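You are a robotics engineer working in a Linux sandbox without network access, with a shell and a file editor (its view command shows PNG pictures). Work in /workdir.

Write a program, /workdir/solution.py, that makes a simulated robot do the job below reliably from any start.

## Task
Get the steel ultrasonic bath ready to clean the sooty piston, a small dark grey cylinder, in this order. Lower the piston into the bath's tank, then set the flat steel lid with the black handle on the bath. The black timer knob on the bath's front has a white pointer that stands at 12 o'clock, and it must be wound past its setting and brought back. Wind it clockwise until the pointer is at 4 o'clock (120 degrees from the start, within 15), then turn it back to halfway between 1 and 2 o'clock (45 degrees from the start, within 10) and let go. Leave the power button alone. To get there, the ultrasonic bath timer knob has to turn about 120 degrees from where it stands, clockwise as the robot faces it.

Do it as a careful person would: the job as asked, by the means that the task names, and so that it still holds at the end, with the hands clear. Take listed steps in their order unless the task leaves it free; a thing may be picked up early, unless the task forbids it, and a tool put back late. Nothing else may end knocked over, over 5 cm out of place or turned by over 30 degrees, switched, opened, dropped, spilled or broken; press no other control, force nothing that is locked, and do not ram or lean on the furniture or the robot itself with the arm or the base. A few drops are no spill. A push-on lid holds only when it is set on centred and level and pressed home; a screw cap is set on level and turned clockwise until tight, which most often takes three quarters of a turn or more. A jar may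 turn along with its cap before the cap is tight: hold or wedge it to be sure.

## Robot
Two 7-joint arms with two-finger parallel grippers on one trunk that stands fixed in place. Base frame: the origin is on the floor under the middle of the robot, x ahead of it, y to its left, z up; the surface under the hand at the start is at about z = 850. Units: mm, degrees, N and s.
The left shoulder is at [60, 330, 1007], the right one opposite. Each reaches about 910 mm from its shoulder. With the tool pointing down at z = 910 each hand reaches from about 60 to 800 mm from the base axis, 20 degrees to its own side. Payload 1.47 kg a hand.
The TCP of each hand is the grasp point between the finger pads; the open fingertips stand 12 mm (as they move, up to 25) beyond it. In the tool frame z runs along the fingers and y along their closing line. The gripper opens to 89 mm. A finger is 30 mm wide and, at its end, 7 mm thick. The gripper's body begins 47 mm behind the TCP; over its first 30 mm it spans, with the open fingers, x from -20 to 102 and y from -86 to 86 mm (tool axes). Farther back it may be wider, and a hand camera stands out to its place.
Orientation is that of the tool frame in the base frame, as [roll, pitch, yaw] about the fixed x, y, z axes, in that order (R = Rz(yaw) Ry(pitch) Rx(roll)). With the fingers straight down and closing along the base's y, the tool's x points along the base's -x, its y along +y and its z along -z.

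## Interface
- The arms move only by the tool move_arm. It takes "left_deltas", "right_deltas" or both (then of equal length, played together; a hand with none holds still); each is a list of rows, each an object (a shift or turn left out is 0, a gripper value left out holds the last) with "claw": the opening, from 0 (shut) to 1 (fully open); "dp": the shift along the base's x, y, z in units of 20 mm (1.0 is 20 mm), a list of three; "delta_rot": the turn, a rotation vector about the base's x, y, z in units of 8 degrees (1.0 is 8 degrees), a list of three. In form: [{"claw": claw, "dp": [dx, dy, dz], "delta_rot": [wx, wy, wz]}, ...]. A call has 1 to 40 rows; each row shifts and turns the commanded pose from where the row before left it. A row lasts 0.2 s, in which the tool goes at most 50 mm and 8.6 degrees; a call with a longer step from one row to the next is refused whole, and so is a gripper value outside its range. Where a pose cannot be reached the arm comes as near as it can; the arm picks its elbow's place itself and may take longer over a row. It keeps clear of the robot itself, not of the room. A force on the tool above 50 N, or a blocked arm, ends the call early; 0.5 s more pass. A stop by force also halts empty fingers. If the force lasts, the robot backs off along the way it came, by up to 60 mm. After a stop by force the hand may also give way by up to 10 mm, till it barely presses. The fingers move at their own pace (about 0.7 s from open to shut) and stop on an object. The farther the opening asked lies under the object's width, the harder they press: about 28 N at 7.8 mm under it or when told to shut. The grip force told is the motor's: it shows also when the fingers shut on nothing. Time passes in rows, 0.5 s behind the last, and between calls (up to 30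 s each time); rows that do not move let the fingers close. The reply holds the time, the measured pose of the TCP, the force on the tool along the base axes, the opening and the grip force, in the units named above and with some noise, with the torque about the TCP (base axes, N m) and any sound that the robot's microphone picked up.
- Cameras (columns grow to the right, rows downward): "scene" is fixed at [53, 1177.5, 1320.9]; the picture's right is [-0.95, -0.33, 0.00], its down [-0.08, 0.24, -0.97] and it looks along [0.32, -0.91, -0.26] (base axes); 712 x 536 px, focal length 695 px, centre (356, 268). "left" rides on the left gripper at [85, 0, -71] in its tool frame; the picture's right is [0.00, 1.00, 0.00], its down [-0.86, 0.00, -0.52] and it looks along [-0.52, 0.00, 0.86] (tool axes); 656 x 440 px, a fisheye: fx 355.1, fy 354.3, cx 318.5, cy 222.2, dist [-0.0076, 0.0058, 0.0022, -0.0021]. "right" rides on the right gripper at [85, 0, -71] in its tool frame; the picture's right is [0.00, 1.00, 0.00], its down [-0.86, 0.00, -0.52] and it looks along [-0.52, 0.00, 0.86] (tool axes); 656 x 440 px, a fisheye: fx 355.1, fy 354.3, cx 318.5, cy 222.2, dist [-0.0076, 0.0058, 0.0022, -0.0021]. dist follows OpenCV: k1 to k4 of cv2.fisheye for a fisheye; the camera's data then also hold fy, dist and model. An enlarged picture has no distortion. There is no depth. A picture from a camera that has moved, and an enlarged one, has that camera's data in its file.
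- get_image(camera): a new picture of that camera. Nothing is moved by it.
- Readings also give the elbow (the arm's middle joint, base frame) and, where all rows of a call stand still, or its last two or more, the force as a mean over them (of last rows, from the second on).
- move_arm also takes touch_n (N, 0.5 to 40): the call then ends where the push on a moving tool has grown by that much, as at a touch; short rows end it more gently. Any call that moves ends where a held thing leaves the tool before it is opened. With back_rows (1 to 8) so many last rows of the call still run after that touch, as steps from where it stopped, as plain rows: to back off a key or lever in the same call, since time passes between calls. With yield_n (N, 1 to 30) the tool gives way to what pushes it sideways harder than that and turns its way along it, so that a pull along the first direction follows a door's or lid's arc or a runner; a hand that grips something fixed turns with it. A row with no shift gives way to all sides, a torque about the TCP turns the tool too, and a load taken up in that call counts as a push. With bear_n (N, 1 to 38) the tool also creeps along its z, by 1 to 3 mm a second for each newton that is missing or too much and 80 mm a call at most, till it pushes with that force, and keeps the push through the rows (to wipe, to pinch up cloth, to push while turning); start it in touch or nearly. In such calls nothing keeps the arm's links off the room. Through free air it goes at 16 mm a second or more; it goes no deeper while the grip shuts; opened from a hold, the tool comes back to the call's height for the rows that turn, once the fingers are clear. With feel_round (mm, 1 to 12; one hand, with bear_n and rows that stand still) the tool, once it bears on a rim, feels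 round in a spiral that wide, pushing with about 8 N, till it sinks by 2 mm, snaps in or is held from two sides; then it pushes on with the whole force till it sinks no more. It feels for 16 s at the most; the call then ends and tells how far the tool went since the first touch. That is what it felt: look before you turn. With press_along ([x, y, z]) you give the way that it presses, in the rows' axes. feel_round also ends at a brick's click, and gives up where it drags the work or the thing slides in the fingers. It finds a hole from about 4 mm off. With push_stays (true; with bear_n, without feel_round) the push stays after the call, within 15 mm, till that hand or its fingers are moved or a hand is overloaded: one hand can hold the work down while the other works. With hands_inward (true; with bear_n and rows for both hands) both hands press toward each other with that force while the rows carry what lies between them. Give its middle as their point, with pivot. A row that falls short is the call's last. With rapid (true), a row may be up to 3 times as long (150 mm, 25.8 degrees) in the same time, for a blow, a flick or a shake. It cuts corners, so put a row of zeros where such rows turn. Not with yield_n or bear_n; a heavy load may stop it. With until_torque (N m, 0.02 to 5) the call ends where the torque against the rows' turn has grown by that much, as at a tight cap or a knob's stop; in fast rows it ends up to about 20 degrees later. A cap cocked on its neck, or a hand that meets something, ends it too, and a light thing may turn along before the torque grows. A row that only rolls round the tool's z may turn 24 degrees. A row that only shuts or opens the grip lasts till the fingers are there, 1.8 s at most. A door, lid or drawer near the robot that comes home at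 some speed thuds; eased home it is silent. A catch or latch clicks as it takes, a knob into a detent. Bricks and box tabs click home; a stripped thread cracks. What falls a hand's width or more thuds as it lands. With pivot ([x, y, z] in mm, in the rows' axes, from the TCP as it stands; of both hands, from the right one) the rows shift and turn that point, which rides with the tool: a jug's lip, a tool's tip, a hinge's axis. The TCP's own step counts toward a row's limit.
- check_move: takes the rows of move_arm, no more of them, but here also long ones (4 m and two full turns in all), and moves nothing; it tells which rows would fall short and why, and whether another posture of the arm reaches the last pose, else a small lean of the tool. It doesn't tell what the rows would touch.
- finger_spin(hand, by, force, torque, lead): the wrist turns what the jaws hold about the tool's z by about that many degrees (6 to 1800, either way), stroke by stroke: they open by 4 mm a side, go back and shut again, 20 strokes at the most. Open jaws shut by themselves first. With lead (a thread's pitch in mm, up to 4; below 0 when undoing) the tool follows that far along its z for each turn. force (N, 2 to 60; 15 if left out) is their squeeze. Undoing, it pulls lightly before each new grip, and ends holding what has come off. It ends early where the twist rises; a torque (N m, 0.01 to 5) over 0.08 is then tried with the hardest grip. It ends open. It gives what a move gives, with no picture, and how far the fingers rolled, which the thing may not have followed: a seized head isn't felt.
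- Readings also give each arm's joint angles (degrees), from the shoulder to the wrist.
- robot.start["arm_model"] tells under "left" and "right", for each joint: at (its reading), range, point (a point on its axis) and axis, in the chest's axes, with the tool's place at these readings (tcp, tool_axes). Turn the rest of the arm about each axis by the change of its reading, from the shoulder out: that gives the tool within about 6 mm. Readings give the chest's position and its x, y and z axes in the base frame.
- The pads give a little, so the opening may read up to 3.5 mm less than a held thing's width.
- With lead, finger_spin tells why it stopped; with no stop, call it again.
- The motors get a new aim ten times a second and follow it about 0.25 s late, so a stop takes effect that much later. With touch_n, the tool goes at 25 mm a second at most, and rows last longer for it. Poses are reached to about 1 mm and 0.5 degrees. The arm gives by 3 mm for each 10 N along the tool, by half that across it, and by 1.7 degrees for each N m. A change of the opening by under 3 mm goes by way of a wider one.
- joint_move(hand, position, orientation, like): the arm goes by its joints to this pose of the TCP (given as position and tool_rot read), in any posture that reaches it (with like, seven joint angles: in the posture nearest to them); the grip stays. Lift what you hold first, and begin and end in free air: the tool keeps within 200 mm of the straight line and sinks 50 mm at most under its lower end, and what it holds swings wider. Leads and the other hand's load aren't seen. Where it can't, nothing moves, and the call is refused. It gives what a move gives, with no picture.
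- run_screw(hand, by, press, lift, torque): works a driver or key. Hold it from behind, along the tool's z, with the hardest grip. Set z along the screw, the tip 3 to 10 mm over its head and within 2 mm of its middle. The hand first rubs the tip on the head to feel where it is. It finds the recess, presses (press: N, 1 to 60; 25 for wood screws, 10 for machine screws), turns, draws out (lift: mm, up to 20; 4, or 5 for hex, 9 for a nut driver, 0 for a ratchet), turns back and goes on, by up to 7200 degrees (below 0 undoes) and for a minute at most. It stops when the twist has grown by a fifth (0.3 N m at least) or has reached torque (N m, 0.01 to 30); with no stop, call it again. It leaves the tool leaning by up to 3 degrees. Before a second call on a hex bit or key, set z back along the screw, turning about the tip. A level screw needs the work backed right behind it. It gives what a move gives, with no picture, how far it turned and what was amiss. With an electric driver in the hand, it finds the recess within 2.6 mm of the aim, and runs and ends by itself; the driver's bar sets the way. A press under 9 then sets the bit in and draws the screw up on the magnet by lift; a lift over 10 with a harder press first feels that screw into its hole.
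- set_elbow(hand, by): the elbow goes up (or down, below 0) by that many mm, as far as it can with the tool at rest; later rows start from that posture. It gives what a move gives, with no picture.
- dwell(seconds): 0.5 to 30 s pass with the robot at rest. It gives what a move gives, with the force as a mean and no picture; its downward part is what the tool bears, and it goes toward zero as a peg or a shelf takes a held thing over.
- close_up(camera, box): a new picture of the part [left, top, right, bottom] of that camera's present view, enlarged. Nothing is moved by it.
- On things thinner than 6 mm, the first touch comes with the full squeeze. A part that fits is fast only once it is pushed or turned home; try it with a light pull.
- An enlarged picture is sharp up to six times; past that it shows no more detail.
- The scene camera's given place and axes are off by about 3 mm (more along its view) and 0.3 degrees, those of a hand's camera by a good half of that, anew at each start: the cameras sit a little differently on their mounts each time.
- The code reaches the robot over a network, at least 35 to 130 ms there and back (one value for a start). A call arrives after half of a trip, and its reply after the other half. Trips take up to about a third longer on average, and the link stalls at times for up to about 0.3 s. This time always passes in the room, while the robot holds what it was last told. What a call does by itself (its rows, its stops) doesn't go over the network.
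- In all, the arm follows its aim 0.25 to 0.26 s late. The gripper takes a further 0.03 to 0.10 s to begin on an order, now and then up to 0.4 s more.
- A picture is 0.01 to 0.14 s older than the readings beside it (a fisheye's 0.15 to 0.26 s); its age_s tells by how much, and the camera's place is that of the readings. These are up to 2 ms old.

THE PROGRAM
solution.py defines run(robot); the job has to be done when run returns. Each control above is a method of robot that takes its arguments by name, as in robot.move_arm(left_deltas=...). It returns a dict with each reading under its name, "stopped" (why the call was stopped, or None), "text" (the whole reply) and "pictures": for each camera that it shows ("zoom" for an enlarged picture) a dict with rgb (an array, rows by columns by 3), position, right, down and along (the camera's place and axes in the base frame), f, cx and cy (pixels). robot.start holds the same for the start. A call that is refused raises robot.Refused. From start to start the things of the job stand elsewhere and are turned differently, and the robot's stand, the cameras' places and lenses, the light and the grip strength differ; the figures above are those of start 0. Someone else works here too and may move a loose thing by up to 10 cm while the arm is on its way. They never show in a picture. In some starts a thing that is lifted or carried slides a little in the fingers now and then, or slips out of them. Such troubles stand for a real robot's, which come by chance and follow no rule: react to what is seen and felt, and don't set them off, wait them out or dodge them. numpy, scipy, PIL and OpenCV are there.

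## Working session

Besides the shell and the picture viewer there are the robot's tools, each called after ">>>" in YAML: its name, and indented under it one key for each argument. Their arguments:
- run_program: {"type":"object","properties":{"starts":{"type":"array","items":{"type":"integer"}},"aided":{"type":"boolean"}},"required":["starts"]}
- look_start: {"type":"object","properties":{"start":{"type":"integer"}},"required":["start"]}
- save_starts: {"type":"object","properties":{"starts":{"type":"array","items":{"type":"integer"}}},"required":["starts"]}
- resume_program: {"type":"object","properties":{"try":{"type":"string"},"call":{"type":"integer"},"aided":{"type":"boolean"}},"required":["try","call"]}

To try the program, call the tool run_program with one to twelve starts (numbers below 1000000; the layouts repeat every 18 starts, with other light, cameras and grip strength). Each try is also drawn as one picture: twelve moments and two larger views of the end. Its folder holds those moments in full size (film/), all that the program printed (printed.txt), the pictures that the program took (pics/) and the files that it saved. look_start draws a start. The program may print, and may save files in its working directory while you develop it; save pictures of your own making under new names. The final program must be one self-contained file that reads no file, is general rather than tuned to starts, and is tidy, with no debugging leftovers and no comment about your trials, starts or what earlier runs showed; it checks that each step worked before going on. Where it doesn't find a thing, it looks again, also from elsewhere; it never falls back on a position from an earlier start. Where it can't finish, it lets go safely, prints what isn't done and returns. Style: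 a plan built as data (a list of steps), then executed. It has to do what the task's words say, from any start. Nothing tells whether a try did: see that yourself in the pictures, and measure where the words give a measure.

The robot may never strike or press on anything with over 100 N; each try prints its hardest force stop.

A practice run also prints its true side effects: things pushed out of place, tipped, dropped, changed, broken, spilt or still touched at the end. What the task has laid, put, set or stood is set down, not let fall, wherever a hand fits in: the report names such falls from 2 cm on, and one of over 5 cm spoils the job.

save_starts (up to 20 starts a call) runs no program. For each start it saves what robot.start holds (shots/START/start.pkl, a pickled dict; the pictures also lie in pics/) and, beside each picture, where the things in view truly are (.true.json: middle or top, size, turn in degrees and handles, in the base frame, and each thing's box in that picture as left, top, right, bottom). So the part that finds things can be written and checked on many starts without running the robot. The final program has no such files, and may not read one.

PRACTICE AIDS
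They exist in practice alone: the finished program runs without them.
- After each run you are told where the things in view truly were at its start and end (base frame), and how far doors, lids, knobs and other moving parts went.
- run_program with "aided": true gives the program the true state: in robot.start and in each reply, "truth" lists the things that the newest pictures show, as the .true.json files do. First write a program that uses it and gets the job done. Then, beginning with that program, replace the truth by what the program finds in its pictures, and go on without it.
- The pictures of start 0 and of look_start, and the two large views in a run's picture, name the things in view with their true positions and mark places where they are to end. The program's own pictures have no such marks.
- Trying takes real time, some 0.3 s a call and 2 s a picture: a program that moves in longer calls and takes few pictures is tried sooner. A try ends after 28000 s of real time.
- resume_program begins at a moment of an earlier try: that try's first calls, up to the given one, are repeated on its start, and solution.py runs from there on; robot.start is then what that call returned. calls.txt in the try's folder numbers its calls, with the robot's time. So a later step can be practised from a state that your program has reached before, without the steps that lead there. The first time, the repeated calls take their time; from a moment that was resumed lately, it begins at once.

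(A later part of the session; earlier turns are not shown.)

```bash
cd /workdir; cat solution.py | sed -n 420,860p
```

```text
def outline_in(frame, outline, eye):
    """The outline of a thing that stands at a pose within another frame."""
    return carry(frame, outline((eye - frame[:3, 3]) @ frame[:3, :3]))


def lying_outline(eye):
    return outline_in(turn("x", 90), standing_outline, eye)


PLATE = rectangle(LID_HALF, LID_THICK, 22)
BEND = carry(shift(0, 28, 12.5) @ turn("y", -90), arc(11, 0, 2, 0, 90))
HANDLE = np.vstack([line((0, -28, 23.5), (0, 28, 23.5), 3), BEND, BEND * (1, -1, 1)])


def handle_outline(eye):
    across = np.cross(np.gradient(HANDLE, axis=1), eye - HANDLE)
    across *= 3.4 / np.linalg.norm(across, axis=-1, keepdims=True)
    return np.vstack([HANDLE + across, HANDLE - across])


def lid_outline(eye):
    return np.vstack([PLATE, handle_outline(eye)])


def rim_outline(eye):
    return np.vstack([rectangle(BATH_HALF - 0.5, -1.5, 25, 8), rectangle(TANK_HALF, -1.5, 25)])


def on_front(middle, half):
    """A rectangle, high by wide, on the bath's front."""
    return carry(shift(*middle) @ turn("y", 90), rectangle(half, 0, 10, 1))


def bath_outline(eye):
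    if eye[0] > -BATH_HALF[0] - 60:
        return rim_outline(eye)
    corners = [line((-BATH_HALF[0], y, -10), (-BATH_HALF[0], y, -160), 6) for y in (-BATH_HALF[1], BATH_HALF[1])]
    front = np.vstack([on_front(DISPLAY_AT, DISPLAY_HALF), *corners])
    return np.vstack([front, rim_outline(eye)]) if eye[2] > 30 else front


def knob_outline(eye):
    """The knob's silhouette. Its frame: origin where it meets the bath, x into the bath, z along the pointer."""
    return outline_in(turn("y", -90), lambda eye: cylinder_outline(eye, KNOB_RADIUS, 0, KNOB_LENGTH, 14), eye)


def pointer_outline(eye):
    return np.vstack([line((-KNOB_LENGTH - 1, y, 4), (-KNOB_LENGTH - 1, y, 10), 6) for y in (-1.15, 1.15)])


# How the piston may rest. Its light (a range) and its tint are its tones relative to the brown bench's.
Stance = namedtuple("Stance", "outline height plan_view yaws light tint")
ROUND, OBLONG = arc(PISTON_RADIUS, PISTON_HEIGHT / 2, 12), rectangle((PISTON_RADIUS, PISTON_HEIGHT / 2), 4, 10, 0)
STANDING = Stance(standing_outline, PISTON_HEIGHT, ROUND, [0], (-0.7, 0.0), (-0.45, 0.03))
UPENDED = Stance(upended_outline, PISTON_HEIGHT, ROUND, [0], (-1.7, -0.85), (-0.16, 0.06))
LYING = Stance(lying_outline, 2 * PISTON_RADIUS, OBLONG, range(-90, 90, 10), (-0.7, 0.6), (-0.45, 0.03))


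# ---------------------------------------------------------------- finding the things

WORKSPACE = (475, 0), (525, 1000)
Sighting = namedtuple("Sighting", "pose match stance")


def tone(views, pose, points):
    """The median tones at points of a thing, in each view that shows some of them."""
    samples = [view.sample(carry(pose, points.reshape(-1, 3))) for view in views]
    samples = [sample[np.isfinite(sample[:, 0])] for sample in samples]
    return np.array([np.median(sample, 0) if len(sample) else [np.nan] * 3 for sample in samples])


def contrast(views, pose, inner, outer):
    """By how much the tones at one set of points exceed those at another; zero where that isn't seen."""
    steps = tone(views, pose, inner) - tone(views, pose, outer)
    steps = steps[np.isfinite(steps[:, 0])]
    return steps.mean(0) if len(steps) else np.zeros(3)


def candidates(edges, height, views, middle, reach, yaws, count, cell=4.0):
    """Level poses near a middle at which the views' edges look most like a flat outline."""
    rim = int(np.abs(edges[..., :2]).max() * 1.5 / cell) + 2
    xs, ys = (at + cell * np.arange(-half, half + 1) for at, half in zip(middle, np.array(reach) // cell + rim))
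    grid = np.stack(np.meshgrid(xs, ys, [height + edges[..., 2].mean()], indexing="ij"), -1)[:, :, 0]
    field = np.zeros(grid.shape[:2], np.complex64)
    for view in views:
        along_x, along_y = np.nan_to_num(np.gradient(view.sample(grid), axis=(0, 1)))
        squares = (along_x + 1j * along_y) ** 2
        field += (ndimage.gaussian_filter(squares.sum(-1), 0.8)
                  / (ndimage.gaussian_filter(np.abs(squares).sum(-1), 0.8) + 0.004))
    field, scores = np.dstack([field.real, field.imag]), []
    for yaw in yaws:
        points = carry(turn("z", yaw), edges)[..., :2]
        normals = np.gradient(points, axis=1) @ (1j, -1)
        pattern = np.zeros((2 * rim + 1,) * 2, np.complex64)
        np.add.at(pattern, tuple(np.round(points / cell + rim).astype(int).T), (normals / np.abs(normals)).T ** 2)
        scores.append(cv2.matchTemplate(field, np.dstack([pattern.real, pattern.imag]), cv2.TM_CCORR))
    best, which = np.max(scores, 0), np.argmax(scores, 0)
    peaks = np.argwhere(best == ndimage.maximum_filter(best, 5))
    peaks = peaks[np.argsort(-best[tuple(peaks.T)])[:count]]
    return [placed(xs[i + rim], ys[j + rim], height, yaws[which[i, j]]) for i, j in peaks]


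def best_of(fits):
    return max((found for found in fits if found), key=lambda found: found.match, default=None)


def seek_bath(views):
    """The bath: a double rim, and under it a front with a dark display and a white button."""
    fits = []
    for pose in candidates(rim_outline(None), BENCH + BATH_HEIGHT, views, *WORKSPACE, range(-90, 90, 3), 8):
        facing = pose @ turn("z", 180 * (pose[:2, 0] @ pose[:2, 3] < 0))
        found = fit(bath_outline, facing, views, (10, 10, 0, 0, 0, 3))
        display, button = (contrast(views, found.pose, on_front(at, half), on_front(at + (0, 0, 35), (7, 14)))[LIGHT]
                           for at, half in ((DISPLAY_AT, (7, 24)), (BUTTON_AT, (2, 2))))
        if found.match > 0.6 and found.seen > 0.35 and display < -0.5 and button > 0.15:
            fits.append(found)
    return best_of(fits)


def bench_behind(view, points, bath):
    """The tones seen toward some points, leaving out those where the bath stands behind them."""
    rays = points.reshape(-1, 3) - view.position
    ground = view.position + rays * (BENCH - view.position[2]) / rays[:, 2:]
    open_bench = (np.abs((ground - bath[:3, 3]) @ bath[:3, :2]) > BATH_HALF + 3).any(1)
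    tones = view.sample(ground)
    return tones[open_bench & np.isfinite(tones[:, 0])]


def piston_colours(views, pose, stance, bath):
    """How well the colours fit a grey thing with brown bench all round it: about 0.5 if well, else less."""
    ratings = []
    ground = carry(pose, np.vstack([arc(radius, -stance.height / 2, 8) for radius in (45, 65, 85)]))
    for view, body in zip(views, tone(views, pose, arc(10, 12, 6))):
        ring = bench_behind(view, carry(pose, 1.5 * stance.outline(view.eye(pose) / 1.5)), bath)
        around = bench_behind(view, ground, bath)
        if len(ring) and len(around) and np.isfinite(body[LIGHT]):
            bench = np.median(around, 0)
            light, tint = (body - bench)[LIGHT], (body - bench)[1:]
            clutter = min(np.percentile(np.linalg.norm((ring - bench)[:, 1:], axis=1), 80), 0.25)
            ratings.append(0.9 - 2 * (np.linalg.norm(tint - stance.tint) + clutter
                                      + abs(light - np.clip(light, *stance.light))))
    return np.mean(ratings) if ratings else -1.0


def piston_near(views, pose, stance, spread):
    found = fit(stance.outline, pose, views, (spread, spread, 0, 0, 0, 2 * spread * (stance is LYING)))
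    return found._replace(match=found.match * (found.seen > 0.6))


def seek_piston(views, floor, area, rate, least):
    """The piston and its stance on a floor: where the outline's match and a further rating add up best."""
    sightings = []
    for stance in (STANDING, UPENDED, LYING):
        for pose in candidates(stance.plan_view, floor + stance.height / 2, views, *area, stance.yaws, 30, 3.0):
            if rate(views, pose, stance) > least - 1.1:
                found = piston_near(views, pose, stance, 8)
                sightings.append(Sighting(found.pose, found.match + rate(views, found.pose, stance), stance))
    return best_of(sighting for sighting in sightings if sighting.match > least)


def clearest(views, pose, outline, reach):
    """The mean strength of the clearest edges within some pixels of an outline."""
    found = np.concatenate([edge_strength(view, carry(pose, outline(view.eye(pose))), reach).max(1) for view in views])
    return found[np.isfinite(found)].sum() / max(np.isfinite(found).sum(), 1)


def lid_near(views, pose):
    """A blank plate with a handle near this pose: level or, on the bench, propped up on something."""
    found = fit(lid_outline, pose, views, (8, 8, 0, 0, 0, 3))
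    if 0.3 < found.match < 0.85 and pose[2, 3] < BENCH + BATH_HEIGHT / 2:
        propped = found
        for _ in range(2):
            propped = fit(lid_outline, propped.pose, views, (8, 8, 12, 5, 5, 2), 7)
        if propped.match > found.match + 0.1 and propped.pose[2, 3] > BENCH:
            found = propped
    handle = clearest(views, found.pose, handle_outline, 1)
    plate = clearest(views, found.pose, lambda eye: rectangle(TANK_HALF, LID_THICK, 25), 5)
    return found if found.match > 0.66 and found.seen > 0.55 and handle > plate + 0.15 else None


def seek_lid(views, bath):
    """The lid, on the bench or on the bath."""
    poses = candidates(PLATE, BENCH, views, *WORKSPACE, range(-90, 90, 3), 4)
    poses += candidates(PLATE, bath[2, 3], views, bath[:2, 3], (90, 90), range(-90, 90, 3), 3)
    return best_of(lid_near(views, pose) for pose in poses)


def knob_near(view, knob, spread):
    found = fit(knob_outline, knob, [view], (0, spread, spread, 0, 0, 0))
    if found.match < 0.6 or found.seen < 0.4:
        raise Blocked("the timer knob is not to be seen where it was expected")
    return found.pose


def pointer_angle(view, knob):
    """Degrees from 12 o'clock, clockwise as the robot faces the knob."""
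    knob = knob_near(view, knob, 3)
    angles = np.arange(-60, 300, 3)
    dials = np.array([knob @ turn("x", angle) for angle in angles])
    stripes = np.array([[(-KNOB_LENGTH - 1, y, z) for z in np.linspace(4.5, 8.5, 5)] for y in (-2.6, 0, 2.6)])
    light = np.nan_to_num(view.sample(carry(dials, stripes.reshape(-1, 3)))[..., LIGHT]).reshape(-1, 3, 5)
    ridge = np.median(light[:, 1] - np.maximum(light[:, 0], light[:, 2]), axis=1)
    if ridge.max() < 0.1:
        raise Blocked("the knob's pointer cannot be made out")
    dial = fit(pointer_outline, dials[ridge.argmax()], [view], (0, 1.5, 0, 10, 0, 0), 8).pose
    twist = Rotation.from_matrix(knob[:3, :3].T @ dial[:3, :3]).as_rotvec(degrees=True)[0]
    return float(wrapped(twist - 120) + 120)


# ---------------------------------------------------------------- driving a hand

READY_HEIGHT = BENCH + 290


def ready_above(pose):
    return raised(pose, max(READY_HEIGHT - pose[2, 3], 0))


class Hand(Arm):
    """One arm as it is driven: its commanded pose, its readings and its camera."""

    def __init__(self, robot, name):
        super().__init__(robot.start, name)
        self.robot, self.name = robot, name
        self.camera_error = np.zeros(3)
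        self.parked = False
        self.read(robot.start)
        self.aim = self.pose

    def call(self, control, **arguments):
        try:
            return getattr(self.robot, control)(**arguments)
        except self.robot.Refused as refusal:
            raise Blocked(f"{control} was refused for the {self.name} hand: {refusal}") from None

    def read(self, reply):
        self.pose = shift(*reply[self.name + "_position"])
        self.pose[:3, :3] = Rotation.from_euler("xyz", reply[self.name + "_tool_rot"], degrees=True).as_matrix()
        self.force = np.array(reply[self.name + "_contact_force"])
        self.opening = reply[self.name + "_grip_width"]
        self.joints = np.array(reply[self.name + "_joint angles"])

    def calibrate(self, picture):
        """Measure how far the camera is from its given place, by where it sees the open fingers."""
        fingers = fit(pads_outline, self.pose, [View(picture)], (6, 6, 6, 0, 0, 0), 7)
        if fingers.match > 0.6:
            self.camera_error = (self.pose[:3, 3] - fingers.pose[:3, 3]) @ self.pose[:3, :3]

    def view(self, picture=None, held=()):
        """What the camera sees past the fingers and past what they hold."""
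        picture = picture or self.call("get_image", camera=self.name)["pictures"][self.name]
        hidden = [carry(self.pose, part) for part in (*finger_hulls(self.opening), *held)]
        return View(picture, self.pose[:3, :3] @ self.camera_error, hidden)

    def rows(self, route, step, step_degrees):
        poses = [self.aim] + subdivided([self.aim, *route], step, step_degrees)
        steps = (difference(*pair) for pair in zip(poses, poses[1:]))
        return [{"dp": (move / 20).tolist(), "delta_rot": (spin / 8).tolist()} for move, spin in steps]

    def play(self, rows, **options):
        """Run rows; return why they were stopped, or None."""
        self.parked = False
        for first in range(0, len(rows), 40):
            reply = self.call("move_arm", **{self.name + "_deltas": rows[first:first + 40]}, **options)
            self.read(reply)
            if reply["stopped"]:
                self.aim = self.pose
                if "left the tool" in reply["stopped"]:
                    raise Trouble(f"it slipped out of the {self.name} hand")
                return reply["stopped"]
        return None

    def move(self, *route, step=40.0, step_degrees=8.0):
        """Go through free air and come to rest at the route's end."""
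        stopped = self.play(self.rows(route, step, step_degrees) + [{}, {}])
        if stopped:
            raise Blocked(f"the {self.name} hand was stopped: {stopped}")
        self.aim = route[-1]
        miss, twist = map(np.linalg.norm, difference(self.pose, self.aim))
        if miss > 8 or twist > 4:
            self.aim = self.pose
            raise Blocked(f"the {self.name} hand fell short by {miss:.0f} mm and {twist:.0f} degrees")

    def feel(self, *route, force=5.0, step=4.0):
        """Go slowly along a route; tell whether a touch ended it."""
        if self.play(self.rows(route, step, 3.0), touch_n=force):
            return True
        self.aim = route[-1]
        return False

    def distance_to(self, pose):
        return np.linalg.norm(pose[:3, 3] - self.pose[:3, 3])

    def grip(self, opening):
        self.play([{"claw": opening / FULL_OPENING}])

    def holds(self, width, within=4.0):
        return abs(self.opening - width) < within

    def rest(self, seconds=0.5):
        self.read(self.call("dwell", seconds=seconds))

    def can_drive(self, route):
        reply = self.call("check_move", **{self.name + "_deltas": self.rows(route, 1000, 90)})
        return "would fall short" not in reply["text"]

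    def swing_to(self, pose, joints):
        """Go to a pose in free air, in the posture nearest to the joint angles given."""
        angles = Rotation.from_matrix(pose[:3, :3]).as_euler("xyz", degrees=True)
        reply = self.call("joint_move", hand=self.name, position=pose[:3, 3].tolist(),
                          orientation=angles.tolist(), like=joints.tolist())
        self.parked = False
        self.read(reply)
        self.aim = self.pose
        if reply["stopped"]:
            raise Blocked(f"the {self.name} arm was stopped: {reply['stopped']}")

    def withdraw(self):
        """Back out along the fingers, then go up and toward the shoulder, to where the air is free."""
        rise = READY_HEIGHT - self.aim[2, 3]
        if rise > 5:
            out = backed(self.aim, min(rise, 140))
            reach = out[:2, 3] - self.shoulder[:2]
            self.move(out, shift(*reach * min(480 / np.linalg.norm(reach) - 1, 0)) @ ready_above(out), step=25)

    def outlook(self, point, stand_off):
        """A pose high over the bench from which the camera sees a point clear of the fingers."""
        reach = np.linalg.norm(point[:2] - self.shoulder[:2])
        out, height = np.clip(reach - stand_off, 280, 470), BENCH + 370
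        lean = np.clip(heading((height + 90 - point[2], reach - out - 55)) + 18, 0, 55)
        return placed(*self.shoulder[:2], height, self.bearing(point)) @ shift(out) @ downward(lean)

    def park(self):
        """Draw the hand back beside the robot, out of the other one's way."""
        if self.parked:
            return
        side = np.sign(self.shoulder[1])
        inward, outward = (self.shoulder[:2] + offset for offset in ((300, -60 * side), (110, 300 * side)))
        yaw = heading(self.pose[:2, 0]) - self.bearing(self.pose[:3, 3])
        if abs(self.joints[6]) > 100 or self.pose[2, 2] > -0.95:
            yaw = 0.0
        route = [placed(*spot, BENCH + 300, self.bearing(spot) + yaw) @ downward() for spot in (inward, outward)]
        joints, _ = self.follow([route])
        self.swing_to(route[0], joints[0])
        self.move(route[1], step=50)
        self.parked = True


# ---------------------------------------------------------------- choosing grasps

# A way to handle a thing. Its route is a function of the bath's pose and the thing's, so that
# it can be laid anew after each closer look.
Way = namedtuple("Way", "hand kind route width clearance cost")
PistonRoute = namedtuple("PistonRoute", "ready hover take lift front over inside put away")
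DrawingRoute = namedtuple("DrawingRoute", "ready hover take lift front put")
LidRoute = namedtuple("LidRoute", "ready hover take clear lift front over low put out look")
KnobRoute = namedtuple("KnobRoute", "ready look take back forth")

PISTON_ROOM, PISTON_RELEASE = 26.0, 14.0
HANDLE_OPENING = 24.0
KNOB_OPENING = 2 * KNOB_RADIUS + 10
STROKE = 44.0


def gap_to_bath(bath, poses, points):
    return bath_gap(carry(np.linalg.inv(bath) @ np.array(poses), points)).min()


def ranked(ways, bath, thing, blocked):
    """The ways that the arms can follow, best first, each with the joints to begin it with."""
    rated = []
    for name in HANDS:
        own = [way for way in ways if way.hand.name == name and way.clearance > 2]
        if not own:
            continue
        for way, joints, margin in zip(own, *own[0].hand.follow([list(way.route(bath, thing)) for way in own])):
            if margin > 2:
                score = np.sqrt(min(margin / 25, 1)) + np.sqrt(min(way.clearance / 12, 1))
                rated.append((score - way.cost - 0.5 * blocked[name, way.kind], way, joints))
    return [(way, joints) for _, way, joints in sorted(rated, key=lambda entry: -entry[0])]


def tank_spot(bath, hand, grasp, width, height):
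    """Where on the tank's floor the piston, held by this grasp, leaves the most room, and that room."""
    points = carry(grasp, hand_points(width + PISTON_RELEASE))
    facing = wrapped(hand.bearing(bath[:3, 3]) - heading(bath[:3, 0]))
    spots = np.array([placed(x, y, height / 2 - TANK_DEPTH, yaw) for x, y, yaw in product(
        range(14, 37, 2), (-15, 0, 15), (0, facing / 2, facing, facing * 1.5))])
    behind = PISTON_RADIUS if PISTON_HEIGHT in (width, height) else PISTON_HEIGHT / 2
    room = np.minimum(bath_gap(carry(spots, points)).min(1), TANK_HALF[0] - behind - spots[:, 0, 3])
    reach = np.linalg.norm((bath @ spots)[:, :2, 3] - hand.shoulder[:2], axis=1)
    best = np.argmax(room - 0.02 * reach - 0.05 * np.abs(spots[:, 1, 3]))
    return spots[best], room[best]


def piston_route(yaw, grasp, spot, bath, piston):
    take, put = piston @ turn("z", yaw) @ grasp, bath @ spot @ grasp
    over, facing = PISTON_HEIGHT / 2 + 25, heading(spot[:3, 0])
    front = bath @ placed(-150, 0, over, facing) @ grasp
    return PistonRoute(
        ready=ready_above(take), hover=raised(take, 110), take=take,
        lift=raised(take, bath[2, 3] + over - piston[2, 3]), front=front,
        over=bath @ placed(-12, spot[1, 3], over, facing) @ turn("y", -6) @ grasp,
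        inside=backed(put, 40), put=put, away=ready_above(front))


def piston_grips(hand, piston, stance):
    """For each width that the piston offers, the hand's headings in the piston's frame."""
    if stance is LYING:
        return {PISTON_HEIGHT: [0, 180], 2 * PISTON_RADIUS: [-90, 90]}
    ahead = hand.bearing(piston[:3, 3]) - heading(piston[:3, 0])
    return {2 * PISTON_RADIUS: [ahead + aside for aside in (0, -45, 45, -90, 90, -135, 135)]}


def piston_ways(hands, bath, piston, stance):
    """Grasps from above, leaning so far that the hand's camera stays off the rim."""
    ways = []
    for hand, (lean, depth) in product(hands, ((13, 25), (17, 24), (21, 21), (21, 24), (24, 18))):
        grasp = shift(z=stance.height / 2 - depth) @ downward(lean) @ shift(lean / 2.2, 0, -fingertip(40))
        for width, yaws in piston_grips(hand, piston, stance).items():
            if stance is LYING and width < PISTON_HEIGHT and depth <= PISTON_RADIUS + 3:
                continue
            spot, room = tank_spot(bath, hand, grasp, width, stance.height)
            points = hand_points(width + PISTON_ROOM)
            for number, yaw in enumerate(yaws):
                route = partial(piston_route, yaw, grasp, spot)
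                take = route(bath, piston).take
                aside = wrapped(heading(take[:2, 0]) - hand.bearing(piston[:3, 3]))
                beside_bath = carry(np.linalg.inv(bath) @ take, points)[:, 0].max() > -BATH_HALF[0] - 15
                ways.append(Way(hand, ("piston", width, number), route, width,
                                clearance=min(room, gap_to_bath(bath, [take], points) / 2),
                                cost=lean / 100 + abs(aside) / 900 + 0.5 * beside_bath))
    return ways


def drawing_route(grasp, bath, piston):
    take, (_, across, height) = piston @ grasp, (np.linalg.inv(bath) @ piston)[:3, 3]
    spot = bath @ shift(-BATH_HALF[0] - 115, np.clip(across, -60, 0), height)
    put = shift(*(spot - piston)[:3, 3]) @ take
```

```bash
cd /workdir; cat solution.py | sed -n 860,1301p
```

```text
    put = shift(*(spot - piston)[:3, 3]) @ take
    return DrawingRoute(ready_above(take), raised(take, 110), take, raised(take, 8), raised(put, 8), put)


def drawing_ways(hands, bath, piston, stance):
    """Grasps that lean far enough to draw the piston from the bath's wall into the open."""
    ways = []
    for hand, lean in product(hands, (0, 15, 25, 35, 45)):
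        for width, yaws in piston_grips(hand, piston, stance).items():
            for number, yaw in enumerate(yaws):
                route = partial(drawing_route, turn("z", yaw) @ downward(lean) @ shift(z=6 - fingertip(width)))
                poses = route(bath, piston)
                gap = gap_to_bath(bath, [poses.take, poses.hover], hand_points(width + PISTON_ROOM))
                ways.append(Way(hand, ("drawing", width, number), route, width, gap / 1.5, lean / 200))
    return ways


def lid_grasp(side, tip, lean):
    """The deepest grasp of the handle that keeps the fingers off the plate, in the lid's frame."""
    grasp = shift(z=BAR_HEIGHT) @ turn("y", -tip) @ turn("z", side) @ downward(lean)
    lowest = carry(grasp, finger_points(HANDLE_OPENING))[:, 2].min()
    return grasp @ shift(z=(LID_THICK + 3.5 - lowest) / grasp[2, 2])


def lid_route(flip, grasp, shoulders, bath, lid):
    """The lid comes in from the front and a little from the left, and is centred just over the rim."""
    take = lid @ turn("z", flip) @ grasp
    hover, put = backed(take, 110) @ shift(25), bath @ grasp
    ending = raised(put, 8), put, backed(put, 40), bath @ shift(-110, 0, 115) @ grasp @ shift(25)
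    if lid[2, 3] > bath[2, 3] - 20:
        return LidRoute(ready_above(hover), hover, take, *[raised(take, 8)] * 4, *ending)
    away = min((lid[:2, 3] - shoulder[:2] for shoulder in shoulders), key=np.linalg.norm)
    away *= max(340 / np.linalg.norm(away) - 1, 0)
    level = placed(*(lid[:2, 3] + away), bath[2, 3] + 30, heading(lid[:3, 0]) + flip)
    return LidRoute(ready_above(hover), hover, take, raised(take, 25), level @ grasp,
                    bath @ shift(-210, 25, 30) @ grasp, bath @ shift(0, 25, 30) @ grasp, *ending)


def lid_ways(hands, bath, lid):
    ways = []
    slants = (0, 0), (14, 0), (24, 0), (24, 12), (24, -12), (32, 0), (32, 12), (32, -12)
    for hand, flip, side, (tip, lean) in product(hands, (0, 180), (-90, 90), slants):
        route = partial(lid_route, flip, lid_grasp(side, tip, lean), [other.shoulder for other in hands])
        poses = route(bath, lid)
        swing = abs(wrapped(heading(lid[:3, 0]) + flip - heading(bath[:3, 0])))
        if swing < 45 or lid[2, 3] < bath[2, 3] - 20:
            ways.append(Way(hand, ("lid", flip, side), route, BAR_WIDTH,
                            clearance=gap_to_bath(bath, [poses.take, poses.hover], hand_points(HANDLE_OPENING)),
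                            cost=tip / 100 + abs(lean) / 100 + swing / 900))
    return ways


def knob_route(pitch, bath, knob):
    """The fingers come slanting from above; the camera, under them, faces the pointer."""
    grasp = downward(90 - pitch) @ turn("z", 180)
    fingers = carry(grasp, finger_points(2 * KNOB_RADIUS))
    grasp = shift(-3.5 - fingers[:, 0].max(), 0, -18 - fingers[:, 2].min()) @ grasp
    return KnobRoute(
        ready=ready_above(knob @ shift(-100) @ grasp), look=knob @ shift(-45) @ grasp, take=knob @ grasp,
        back=knob @ turn("x", -STROKE / 2) @ grasp, forth=knob @ turn("x", STROKE / 2) @ grasp)


def knob_ways(hands):
    return [Way(hand, ("knob", pitch), partial(knob_route, pitch), 2 * KNOB_RADIUS, 12, (pitch - 45) / 200)
            for hand, pitch in product(hands, (45, 52, 59, 66))]


# ---------------------------------------------------------------- the steps

BENCH_PARTS = [(620, 0), (330, 300), (330, -300), (600, 450), (600, -450), (250, 650), (250, -650)]


class Job:
    """What is known about the things, and the steps that handle them."""

    def __init__(self, robot):
        self.hands = [Hand(robot, name) for name in HANDS]
        for hand in self.hands:
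            hand.calibrate(robot.start["pictures"][hand.name])
        self.views = [hand.view(robot.start["pictures"][hand.name]) for hand in self.hands]
        self.bath = self.thing = self.stance = None
        self.way = self.last_known = self.tank_view = None
        self.carrying = False
        self.blocked = Counter()
        self.mistaken = []

    @property
    def route(self):
        return self.way.route(self.bath, self.thing)

    def make_room_for(self, hand):
        for other in self.hands:
            if other is not hand:
                other.park()

    def begin(self, ways):
        """Choose a way of handling the thing and bring its hand to where it starts."""
        self.way = None
        for way, joints in ranked(ways, self.bath, self.thing, self.blocked)[:8]:
            route = way.route(self.bath, self.thing)
            self.make_room_for(way.hand)
            try:
                way.hand.swing_to(route.ready, joints)
            except Blocked:
                continue
            if way.hand.can_drive(route):
                self.way = way
                return way.hand
        raise Trouble("neither hand has a way to it")

    def outlooks(self, places, stand_off):
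        """The latest wide views; then new ones, of the places given and of every part of the bench."""
        if self.views:
            yield self.views
        parts = [shift(x, y, BENCH) for x, y in BENCH_PARTS]
        if places:
            parts.sort(key=partial(apart, places[0]))
        for place in places + parts:
            point = place[:3, 3]
            for hand in sorted(self.hands, key=lambda hand: np.linalg.norm(point - hand.shoulder) + 120 * hand.parked):
                pose = hand.outlook(point, stand_off)
                try:
                    self.make_room_for(hand)
                    hand.swing_to(pose, hand.follow([[pose]])[0][0])
                except Blocked:
                    continue
                hand.rest()
                self.views = [hand.view()]
                yield self.views
                break

    def search(self, seek, *places, stand_off=60, sure=0.0):
        """Look about till something is found that matches well enough to be sure; else take the best."""
        best = None
        for views in self.outlooks([place for place in places if place is not None], stand_off):
            best = best_of([best, seek(views)])
            if best and best.match > sure:
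                break
        if not best:
            raise Trouble("it is not to be seen from any side")
        return best

    def find_bath(self):
        self.bath = self.search(seek_bath, self.bath, stand_off=350).pose

    def measure_bath(self, view):
        """Measure the bath's place anew in a close view from above."""
        found = fit(bath_outline, self.bath, [view], (8, 8, 0, 0, 0, 3))
        if found.match < 0.6 or found.seen < 0.4:
            raise Trouble("the bath is not where it was seen")
        self.bath = found.pose

    def rate_on_bench(self, views, pose, stance):
        """What speaks for the piston being here, before the bath: its colours, and nearness to where it last was."""
        if within(pose, self.bath, BATH_HALF + 14) or (pose - self.bath)[:3, 3] @ self.bath[:3, 0] > 0:
            return -1.0
        near = 0.0 if self.last_known is None else np.clip(1.5 - apart(pose, self.last_known) / 200, 0, 1)
        doubt = sum(apart(pose, spot) < 30 for spot in self.mistaken)
        return piston_colours(views, pose, stance, self.bath) + 0.15 * (near - doubt)

    def rate_in_tank(self, views, pose, stance):
        return 0.15 * (apart(pose, self.last_known) < 30) if within(pose, self.bath, TANK_HALF - 12) else -1.0

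    def find_piston(self):
        seek = partial(seek_piston, floor=BENCH, area=WORKSPACE, rate=self.rate_on_bench, least=0.95)
        self.thing, _, self.stance = self.search(seek, self.last_known, sure=1.15)
        if self.last_known is None:
            self.last_known = self.thing

    def sight_piston(self, spread, least, by_colour):
        views = [self.way.hand.view()]
        found = piston_near(views, self.thing, self.stance, spread)
        if found.match + by_colour * min(piston_colours(views, found.pose, self.stance, self.bath), 0.45) < least:
            self.mistaken.append(self.thing)
            raise Trouble("the piston is not where it was seen")
        self.thing = self.last_known = found.pose

    def close_on_thing(self):
        hand = self.way.hand
        hand.grip(0)
        hand.rest()
        if not hand.holds(self.way.width):
            raise Trouble(f"the fingers closed to {hand.opening:.0f} mm, not to {self.way.width:.0f}")

    def carry_on(self, *route, **pace):
        self.way.hand.move(*route, **pace)
        if not self.way.hand.holds(self.way.width):
            raise Trouble("it is no longer held as it was taken")

    def take_piston(self, ways):
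        hand = self.begin(ways(self.hands, self.bath, self.thing, self.stance))
        hand.move(self.route.hover)
        self.sight_piston(10, 0.88, by_colour=True)
        hand.grip(self.way.width + PISTON_ROOM)
        hand.move(raised(self.route.take, 40))
        if hand.feel(self.route.take, step=5):
            raise Blocked("the fingers met something beside the piston")
        self.sight_piston(6, 0.45, by_colour=False)
        if hand.distance_to(self.route.take) > 3:
            hand.move(self.route.take, step=5)
        self.close_on_thing()
        self.carrying = True
        self.carry_on(self.route.lift, step=30)

    def free_piston(self):
        """Where the bath leaves no grasp that also fits into the tank, draw the piston into the open."""
        if not within(self.thing, self.bath, BATH_HALF + 100) or ranked(
                piston_ways(self.hands, self.bath, self.thing, self.stance), self.bath, self.thing, self.blocked):
            return
        self.take_piston(drawing_ways)
        hand, route = self.way.hand, self.route
        hand.feel(route.front, step=5)
        hand.feel(raised(hand.aim, -20), force=3, step=1.5)
        hand.grip(self.way.width + PISTON_ROOM)
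        self.carrying, self.last_known = False, hand.pose @ np.linalg.inv(route.take) @ self.thing
        hand.move(ready_above(hand.aim))
        hand.grip(FULL_OPENING)
        self.views = []
        self.find_piston()

    def lower_piston(self):
        hand, route = self.way.hand, self.route
        self.carry_on(route.front, route.over, step=30)
        piston = box_points((-25, 25), (-25, 25), (-30, 25))
        in_hand = np.linalg.inv(route.take) @ self.thing
        self.measure_bath(hand.view(held=[carry(in_hand, piston)]))
        route = self.route
        touched = (hand.feel(route.over, route.inside, backed(route.put, 8), step=5)
                   or hand.feel(route.put, raised(route.put, -10), force=3, step=1.5))
        if not touched or hand.distance_to(route.put) > 18:
            raise Blocked("the piston did not come to rest on the tank's floor")
        hand.grip(self.way.width + PISTON_RELEASE)
        self.carrying, self.last_known = False, hand.pose @ in_hand
        hand.move(backed(hand.aim, 40), route.over, step=15)
        hand.grip(FULL_OPENING)

    def look_into_tank(self):
        hand, route = self.way.hand, self.route
        if hand.distance_to(route.over) > 10:
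            hand.move(route.away, route.over)
        self.tank_view = hand.view()
        hand.move(route.away)
        self.measure_bath(self.tank_view)

    def check_piston(self):
        tank = self.bath[:2, 3], (120, 120)
        if not seek_piston([self.tank_view], self.bath[2, 3] - TANK_DEPTH, tank, self.rate_in_tank, 0.58):
            raise Trouble("the piston is not to be seen in the tank")
        self.last_known = None

    def find_lid(self):
        before_bath = self.bath @ shift(-250, 0, -BATH_HEIGHT)
        self.thing = self.last_known = self.search(
            partial(seek_lid, bath=self.bath), self.last_known, before_bath, self.bath).pose

    def pick_lid(self):
        hand = self.begin(lid_ways(self.hands, self.bath, self.thing))
        hand.move(self.route.hover)
        found = seek_lid([hand.view()], self.bath)
        if not found or apart(found.pose, self.thing) > 20:
            raise Trouble("the lid is not where it was seen")
        turned = abs(wrapped(heading(found.pose[:, 0]) - heading(self.thing[:, 0]))) > 90
        self.thing = found.pose @ turn("z", 180 * turned)
        take = self.route.take
        hand.grip(HANDLE_OPENING)
        hand.move(backed(take, 40))
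        if hand.feel(take):
            if hand.distance_to(take) > 8:
                raise Blocked("the fingers met something before they were round the handle")
            hand.move(backed(hand.aim, 3))
        if fit(lid_outline, self.thing, [hand.view()], (6, 6, 6, 0, 0, 2)).match < 0.5:
            raise Trouble("the lid is not under the fingers")
        self.close_on_thing()
        self.carrying = True
        self.carry_on(self.route.clear, step=10)

    def levelled_route(self):
        """The lid's route, made up for any turn that the lid has taken between the fingers."""
        hand, route = self.way.hand, self.route
        outline = partial(outline_in, np.linalg.inv(route.put) @ self.bath, lid_outline)
        found = fit(outline, hand.pose, [hand.view()], (4, 2, 5, 1, 18, 1), 8)
        if found.match > 0.6 and np.linalg.norm(difference(hand.pose, found.pose)[1]) > 3:
            slide = np.linalg.inv(found.pose) @ hand.pose
            levelled = {name: getattr(route, name) @ slide for name in ("front", "over", "low", "put")}
            if hand.can_drive(levelled.values()):
                return route._replace(**levelled)
        return route

    def set_lid(self):
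        hand = self.way.hand
        self.carry_on(self.route.lift, self.route.front, step=25, step_degrees=6)
        route = self.levelled_route()
        self.carry_on(route.front, route.over, step=25, step_degrees=6)
        low = route.low
        if hand.feel(raised(route.over, low[2, 3] - route.over[2, 3]), force=4):
            hand.move(raised(hand.aim, 8))
            low = raised(low, hand.aim[2, 3] - low[2, 3])
        if hand.feel(low, force=3):
            raise Blocked("the lid met something over the bath")
        if not hand.feel(raised(route.put, -10), step=1.5) or hand.pose[2, 3] > route.put[2, 3] + 22:
            raise Blocked("the lid did not come to rest on the rim")
        hand.grip(HANDLE_OPENING)
        self.carrying = False
        self.last_known = self.bath
        hand.move(backed(hand.aim, 40), step=15)
        hand.move(route.look, step=25)
        hand.grip(FULL_OPENING)

    def check_lid(self):
        found = seek_lid([self.way.hand.view()], self.bath)
        if not found:
            raise Trouble("the lid is not to be seen on the bath")
        self.last_known = found.pose
        miss = np.linalg.norm((found.pose - self.bath)[:3, 3])
        twist = abs(wrapped(heading(found.pose[:, 0]) - heading(self.bath[:, 0]), 180))
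        if miss > 9 or twist > 4:
            raise Trouble(f"the lid is off by {miss:.0f} mm and {twist:.0f} degrees")

    def face_knob(self):
        self.thing = self.bath @ shift(*KNOB_AT)
        hand = self.begin(knob_ways(self.hands))
        hand.move(self.route.look)
        self.thing = knob_near(hand.view(), self.thing, 7)
        hand.grip(KNOB_OPENING)

    def reach_round_knob(self):
        hand = self.way.hand
        if hand.feel(self.route.take):
            short = hand.distance_to(self.route.take)
            if short > 5:
                raise Blocked("the fingers met something before they were round the knob")
            self.thing = self.thing @ shift(-short - 2.5)
            hand.move(self.route.take)

    def roll_round_knob(self, angle):
        hand, knob = self.way.hand, self.thing
        grasp = np.linalg.inv(knob) @ self.route.take
        now = Rotation.from_matrix((np.linalg.inv(knob) @ hand.aim @ np.linalg.inv(grasp))[:3, :3])
        angles = np.linspace(now.as_rotvec(degrees=True)[0], angle, 2 + int(STROKE / 4))[1:]
        hand.move(*(knob @ turn("x", part) @ grasp for part in angles))

    def turn_knob(self, target):
        """Read the pointer, turn the knob by what is missing in short strokes, back off and read it again."""
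        hand = self.way.hand
        for tries_left in (3, 2, 1, 0):
            missing = target - pointer_angle(hand.view(), self.thing)
            if abs(missing) < (4 if tries_left else 7):
                return
            if not tries_left:
                raise Trouble(f"the pointer stayed {abs(missing):.0f} degrees from its mark")
            self.reach_round_knob()
            strokes = int(np.ceil(abs(missing) / STROKE))
            for _ in range(strokes):
                self.roll_round_knob(-missing / strokes / 2)
                self.close_on_thing()
                self.roll_round_knob(missing / strokes / 2)
                hand.grip(KNOB_OPENING)
            self.roll_round_knob(0)
            hand.move(self.route.look, step=10)

    def leave_knob(self):
        self.way.hand.move(self.route.ready)
        self.way.hand.grip(FULL_OPENING)

    def put_back(self):
        """Set what is held down where it was taken from, or else right below."""
        hand, route = self.way.hand, self.route
        try:
            hand.withdraw()
            over_bath = hand.distance_to(self.bath) < np.linalg.norm((ready_above(route.front) - self.bath)[:3, 3])
            hand.move(*[route.front] * int(over_bath), route.lift, raised(route.take, 25), step=25)
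        except Blocked as trouble:
            print(f"On the way back: {trouble}.")
        hand.feel(raised(hand.aim, BENCH - hand.aim[2, 3]), force=4, step=5)

    def get_clear(self, trouble):
        """After a trouble: let go safely and bring the working hand up into free air."""
        self.views = []
        if self.way is None:
            return
        hand = self.way.hand
        self.blocked[hand.name, self.way.kind] += isinstance(trouble, Blocked)
        try:
            hand.rest()
            if self.carrying and hand.opening < 3:
                self.last_known = shift(*hand.pose[:2, 3], BENCH)
            elif self.carrying:
                self.put_back()
        except Trouble as further:
            print(f"While putting it back: {further}.")
        self.carrying = False
        try:
            hand.grip(min(max(hand.opening, self.way.width) + 12, FULL_OPENING))
            hand.withdraw()
            hand.grip(FULL_OPENING)
        except Trouble as further:
            print(f"While getting clear: {further}.")


# ---------------------------------------------------------------- the plan

Step = namedtuple("Step", "name action back_to")
WOUND, SETTING = 120.0, 45.0
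TRIES = 5

PLAN = [
    Step("find the bath", Job.find_bath, "find the bath"),
    Step("find the piston", Job.find_piston, "find the piston"),
    Step("get the piston clear of the bath", Job.free_piston, "find the piston"),
    Step("pick up the piston", partial(Job.take_piston, ways=piston_ways), "find the piston"),
    Step("lower the piston into the tank", Job.lower_piston, "look into the tank"),
    Step("look into the tank", Job.look_into_tank, "find the bath"),
    Step("see the piston in the tank", Job.check_piston, "find the piston"),
    Step("find the lid", Job.find_lid, "find the lid"),
    Step("pick up the lid", Job.pick_lid, "find the lid"),
    Step("set the lid on the bath", Job.set_lid, "see the lid square on the bath"),
    Step("see the lid square on the bath", Job.check_lid, "find the lid"),
    Step("face the timer knob", Job.face_knob, "face the timer knob"),
    Step("wind the knob to 4 o'clock", partial(Job.turn_knob, target=WOUND), "face the timer knob"),
    Step("turn the knob back to its setting", partial(Job.turn_knob, target=SETTING), "face the timer knob"),
    Step("take the hand away", Job.leave_knob, "take the hand away"),
]


def run(robot):
    job = Job(robot)
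    names = [step.name for step in PLAN]
    failures, index = Counter(), 0
    while index < len(PLAN):
        step = PLAN[index]
        try:
            step.action(job)
            index += 1
        except Trouble as trouble:
            print(f"Could not {step.name}: {trouble}.")
            job.get_clear(trouble)
            failures[step.name] += 1
            index = names.index(step.back_to)
            if failures[step.name] >= TRIES:
                print("Not done: " + "; ".join(names[index:]) + ".")
                return
    print("Done: the piston is in the tank, the lid is on and the timer is set.")
```

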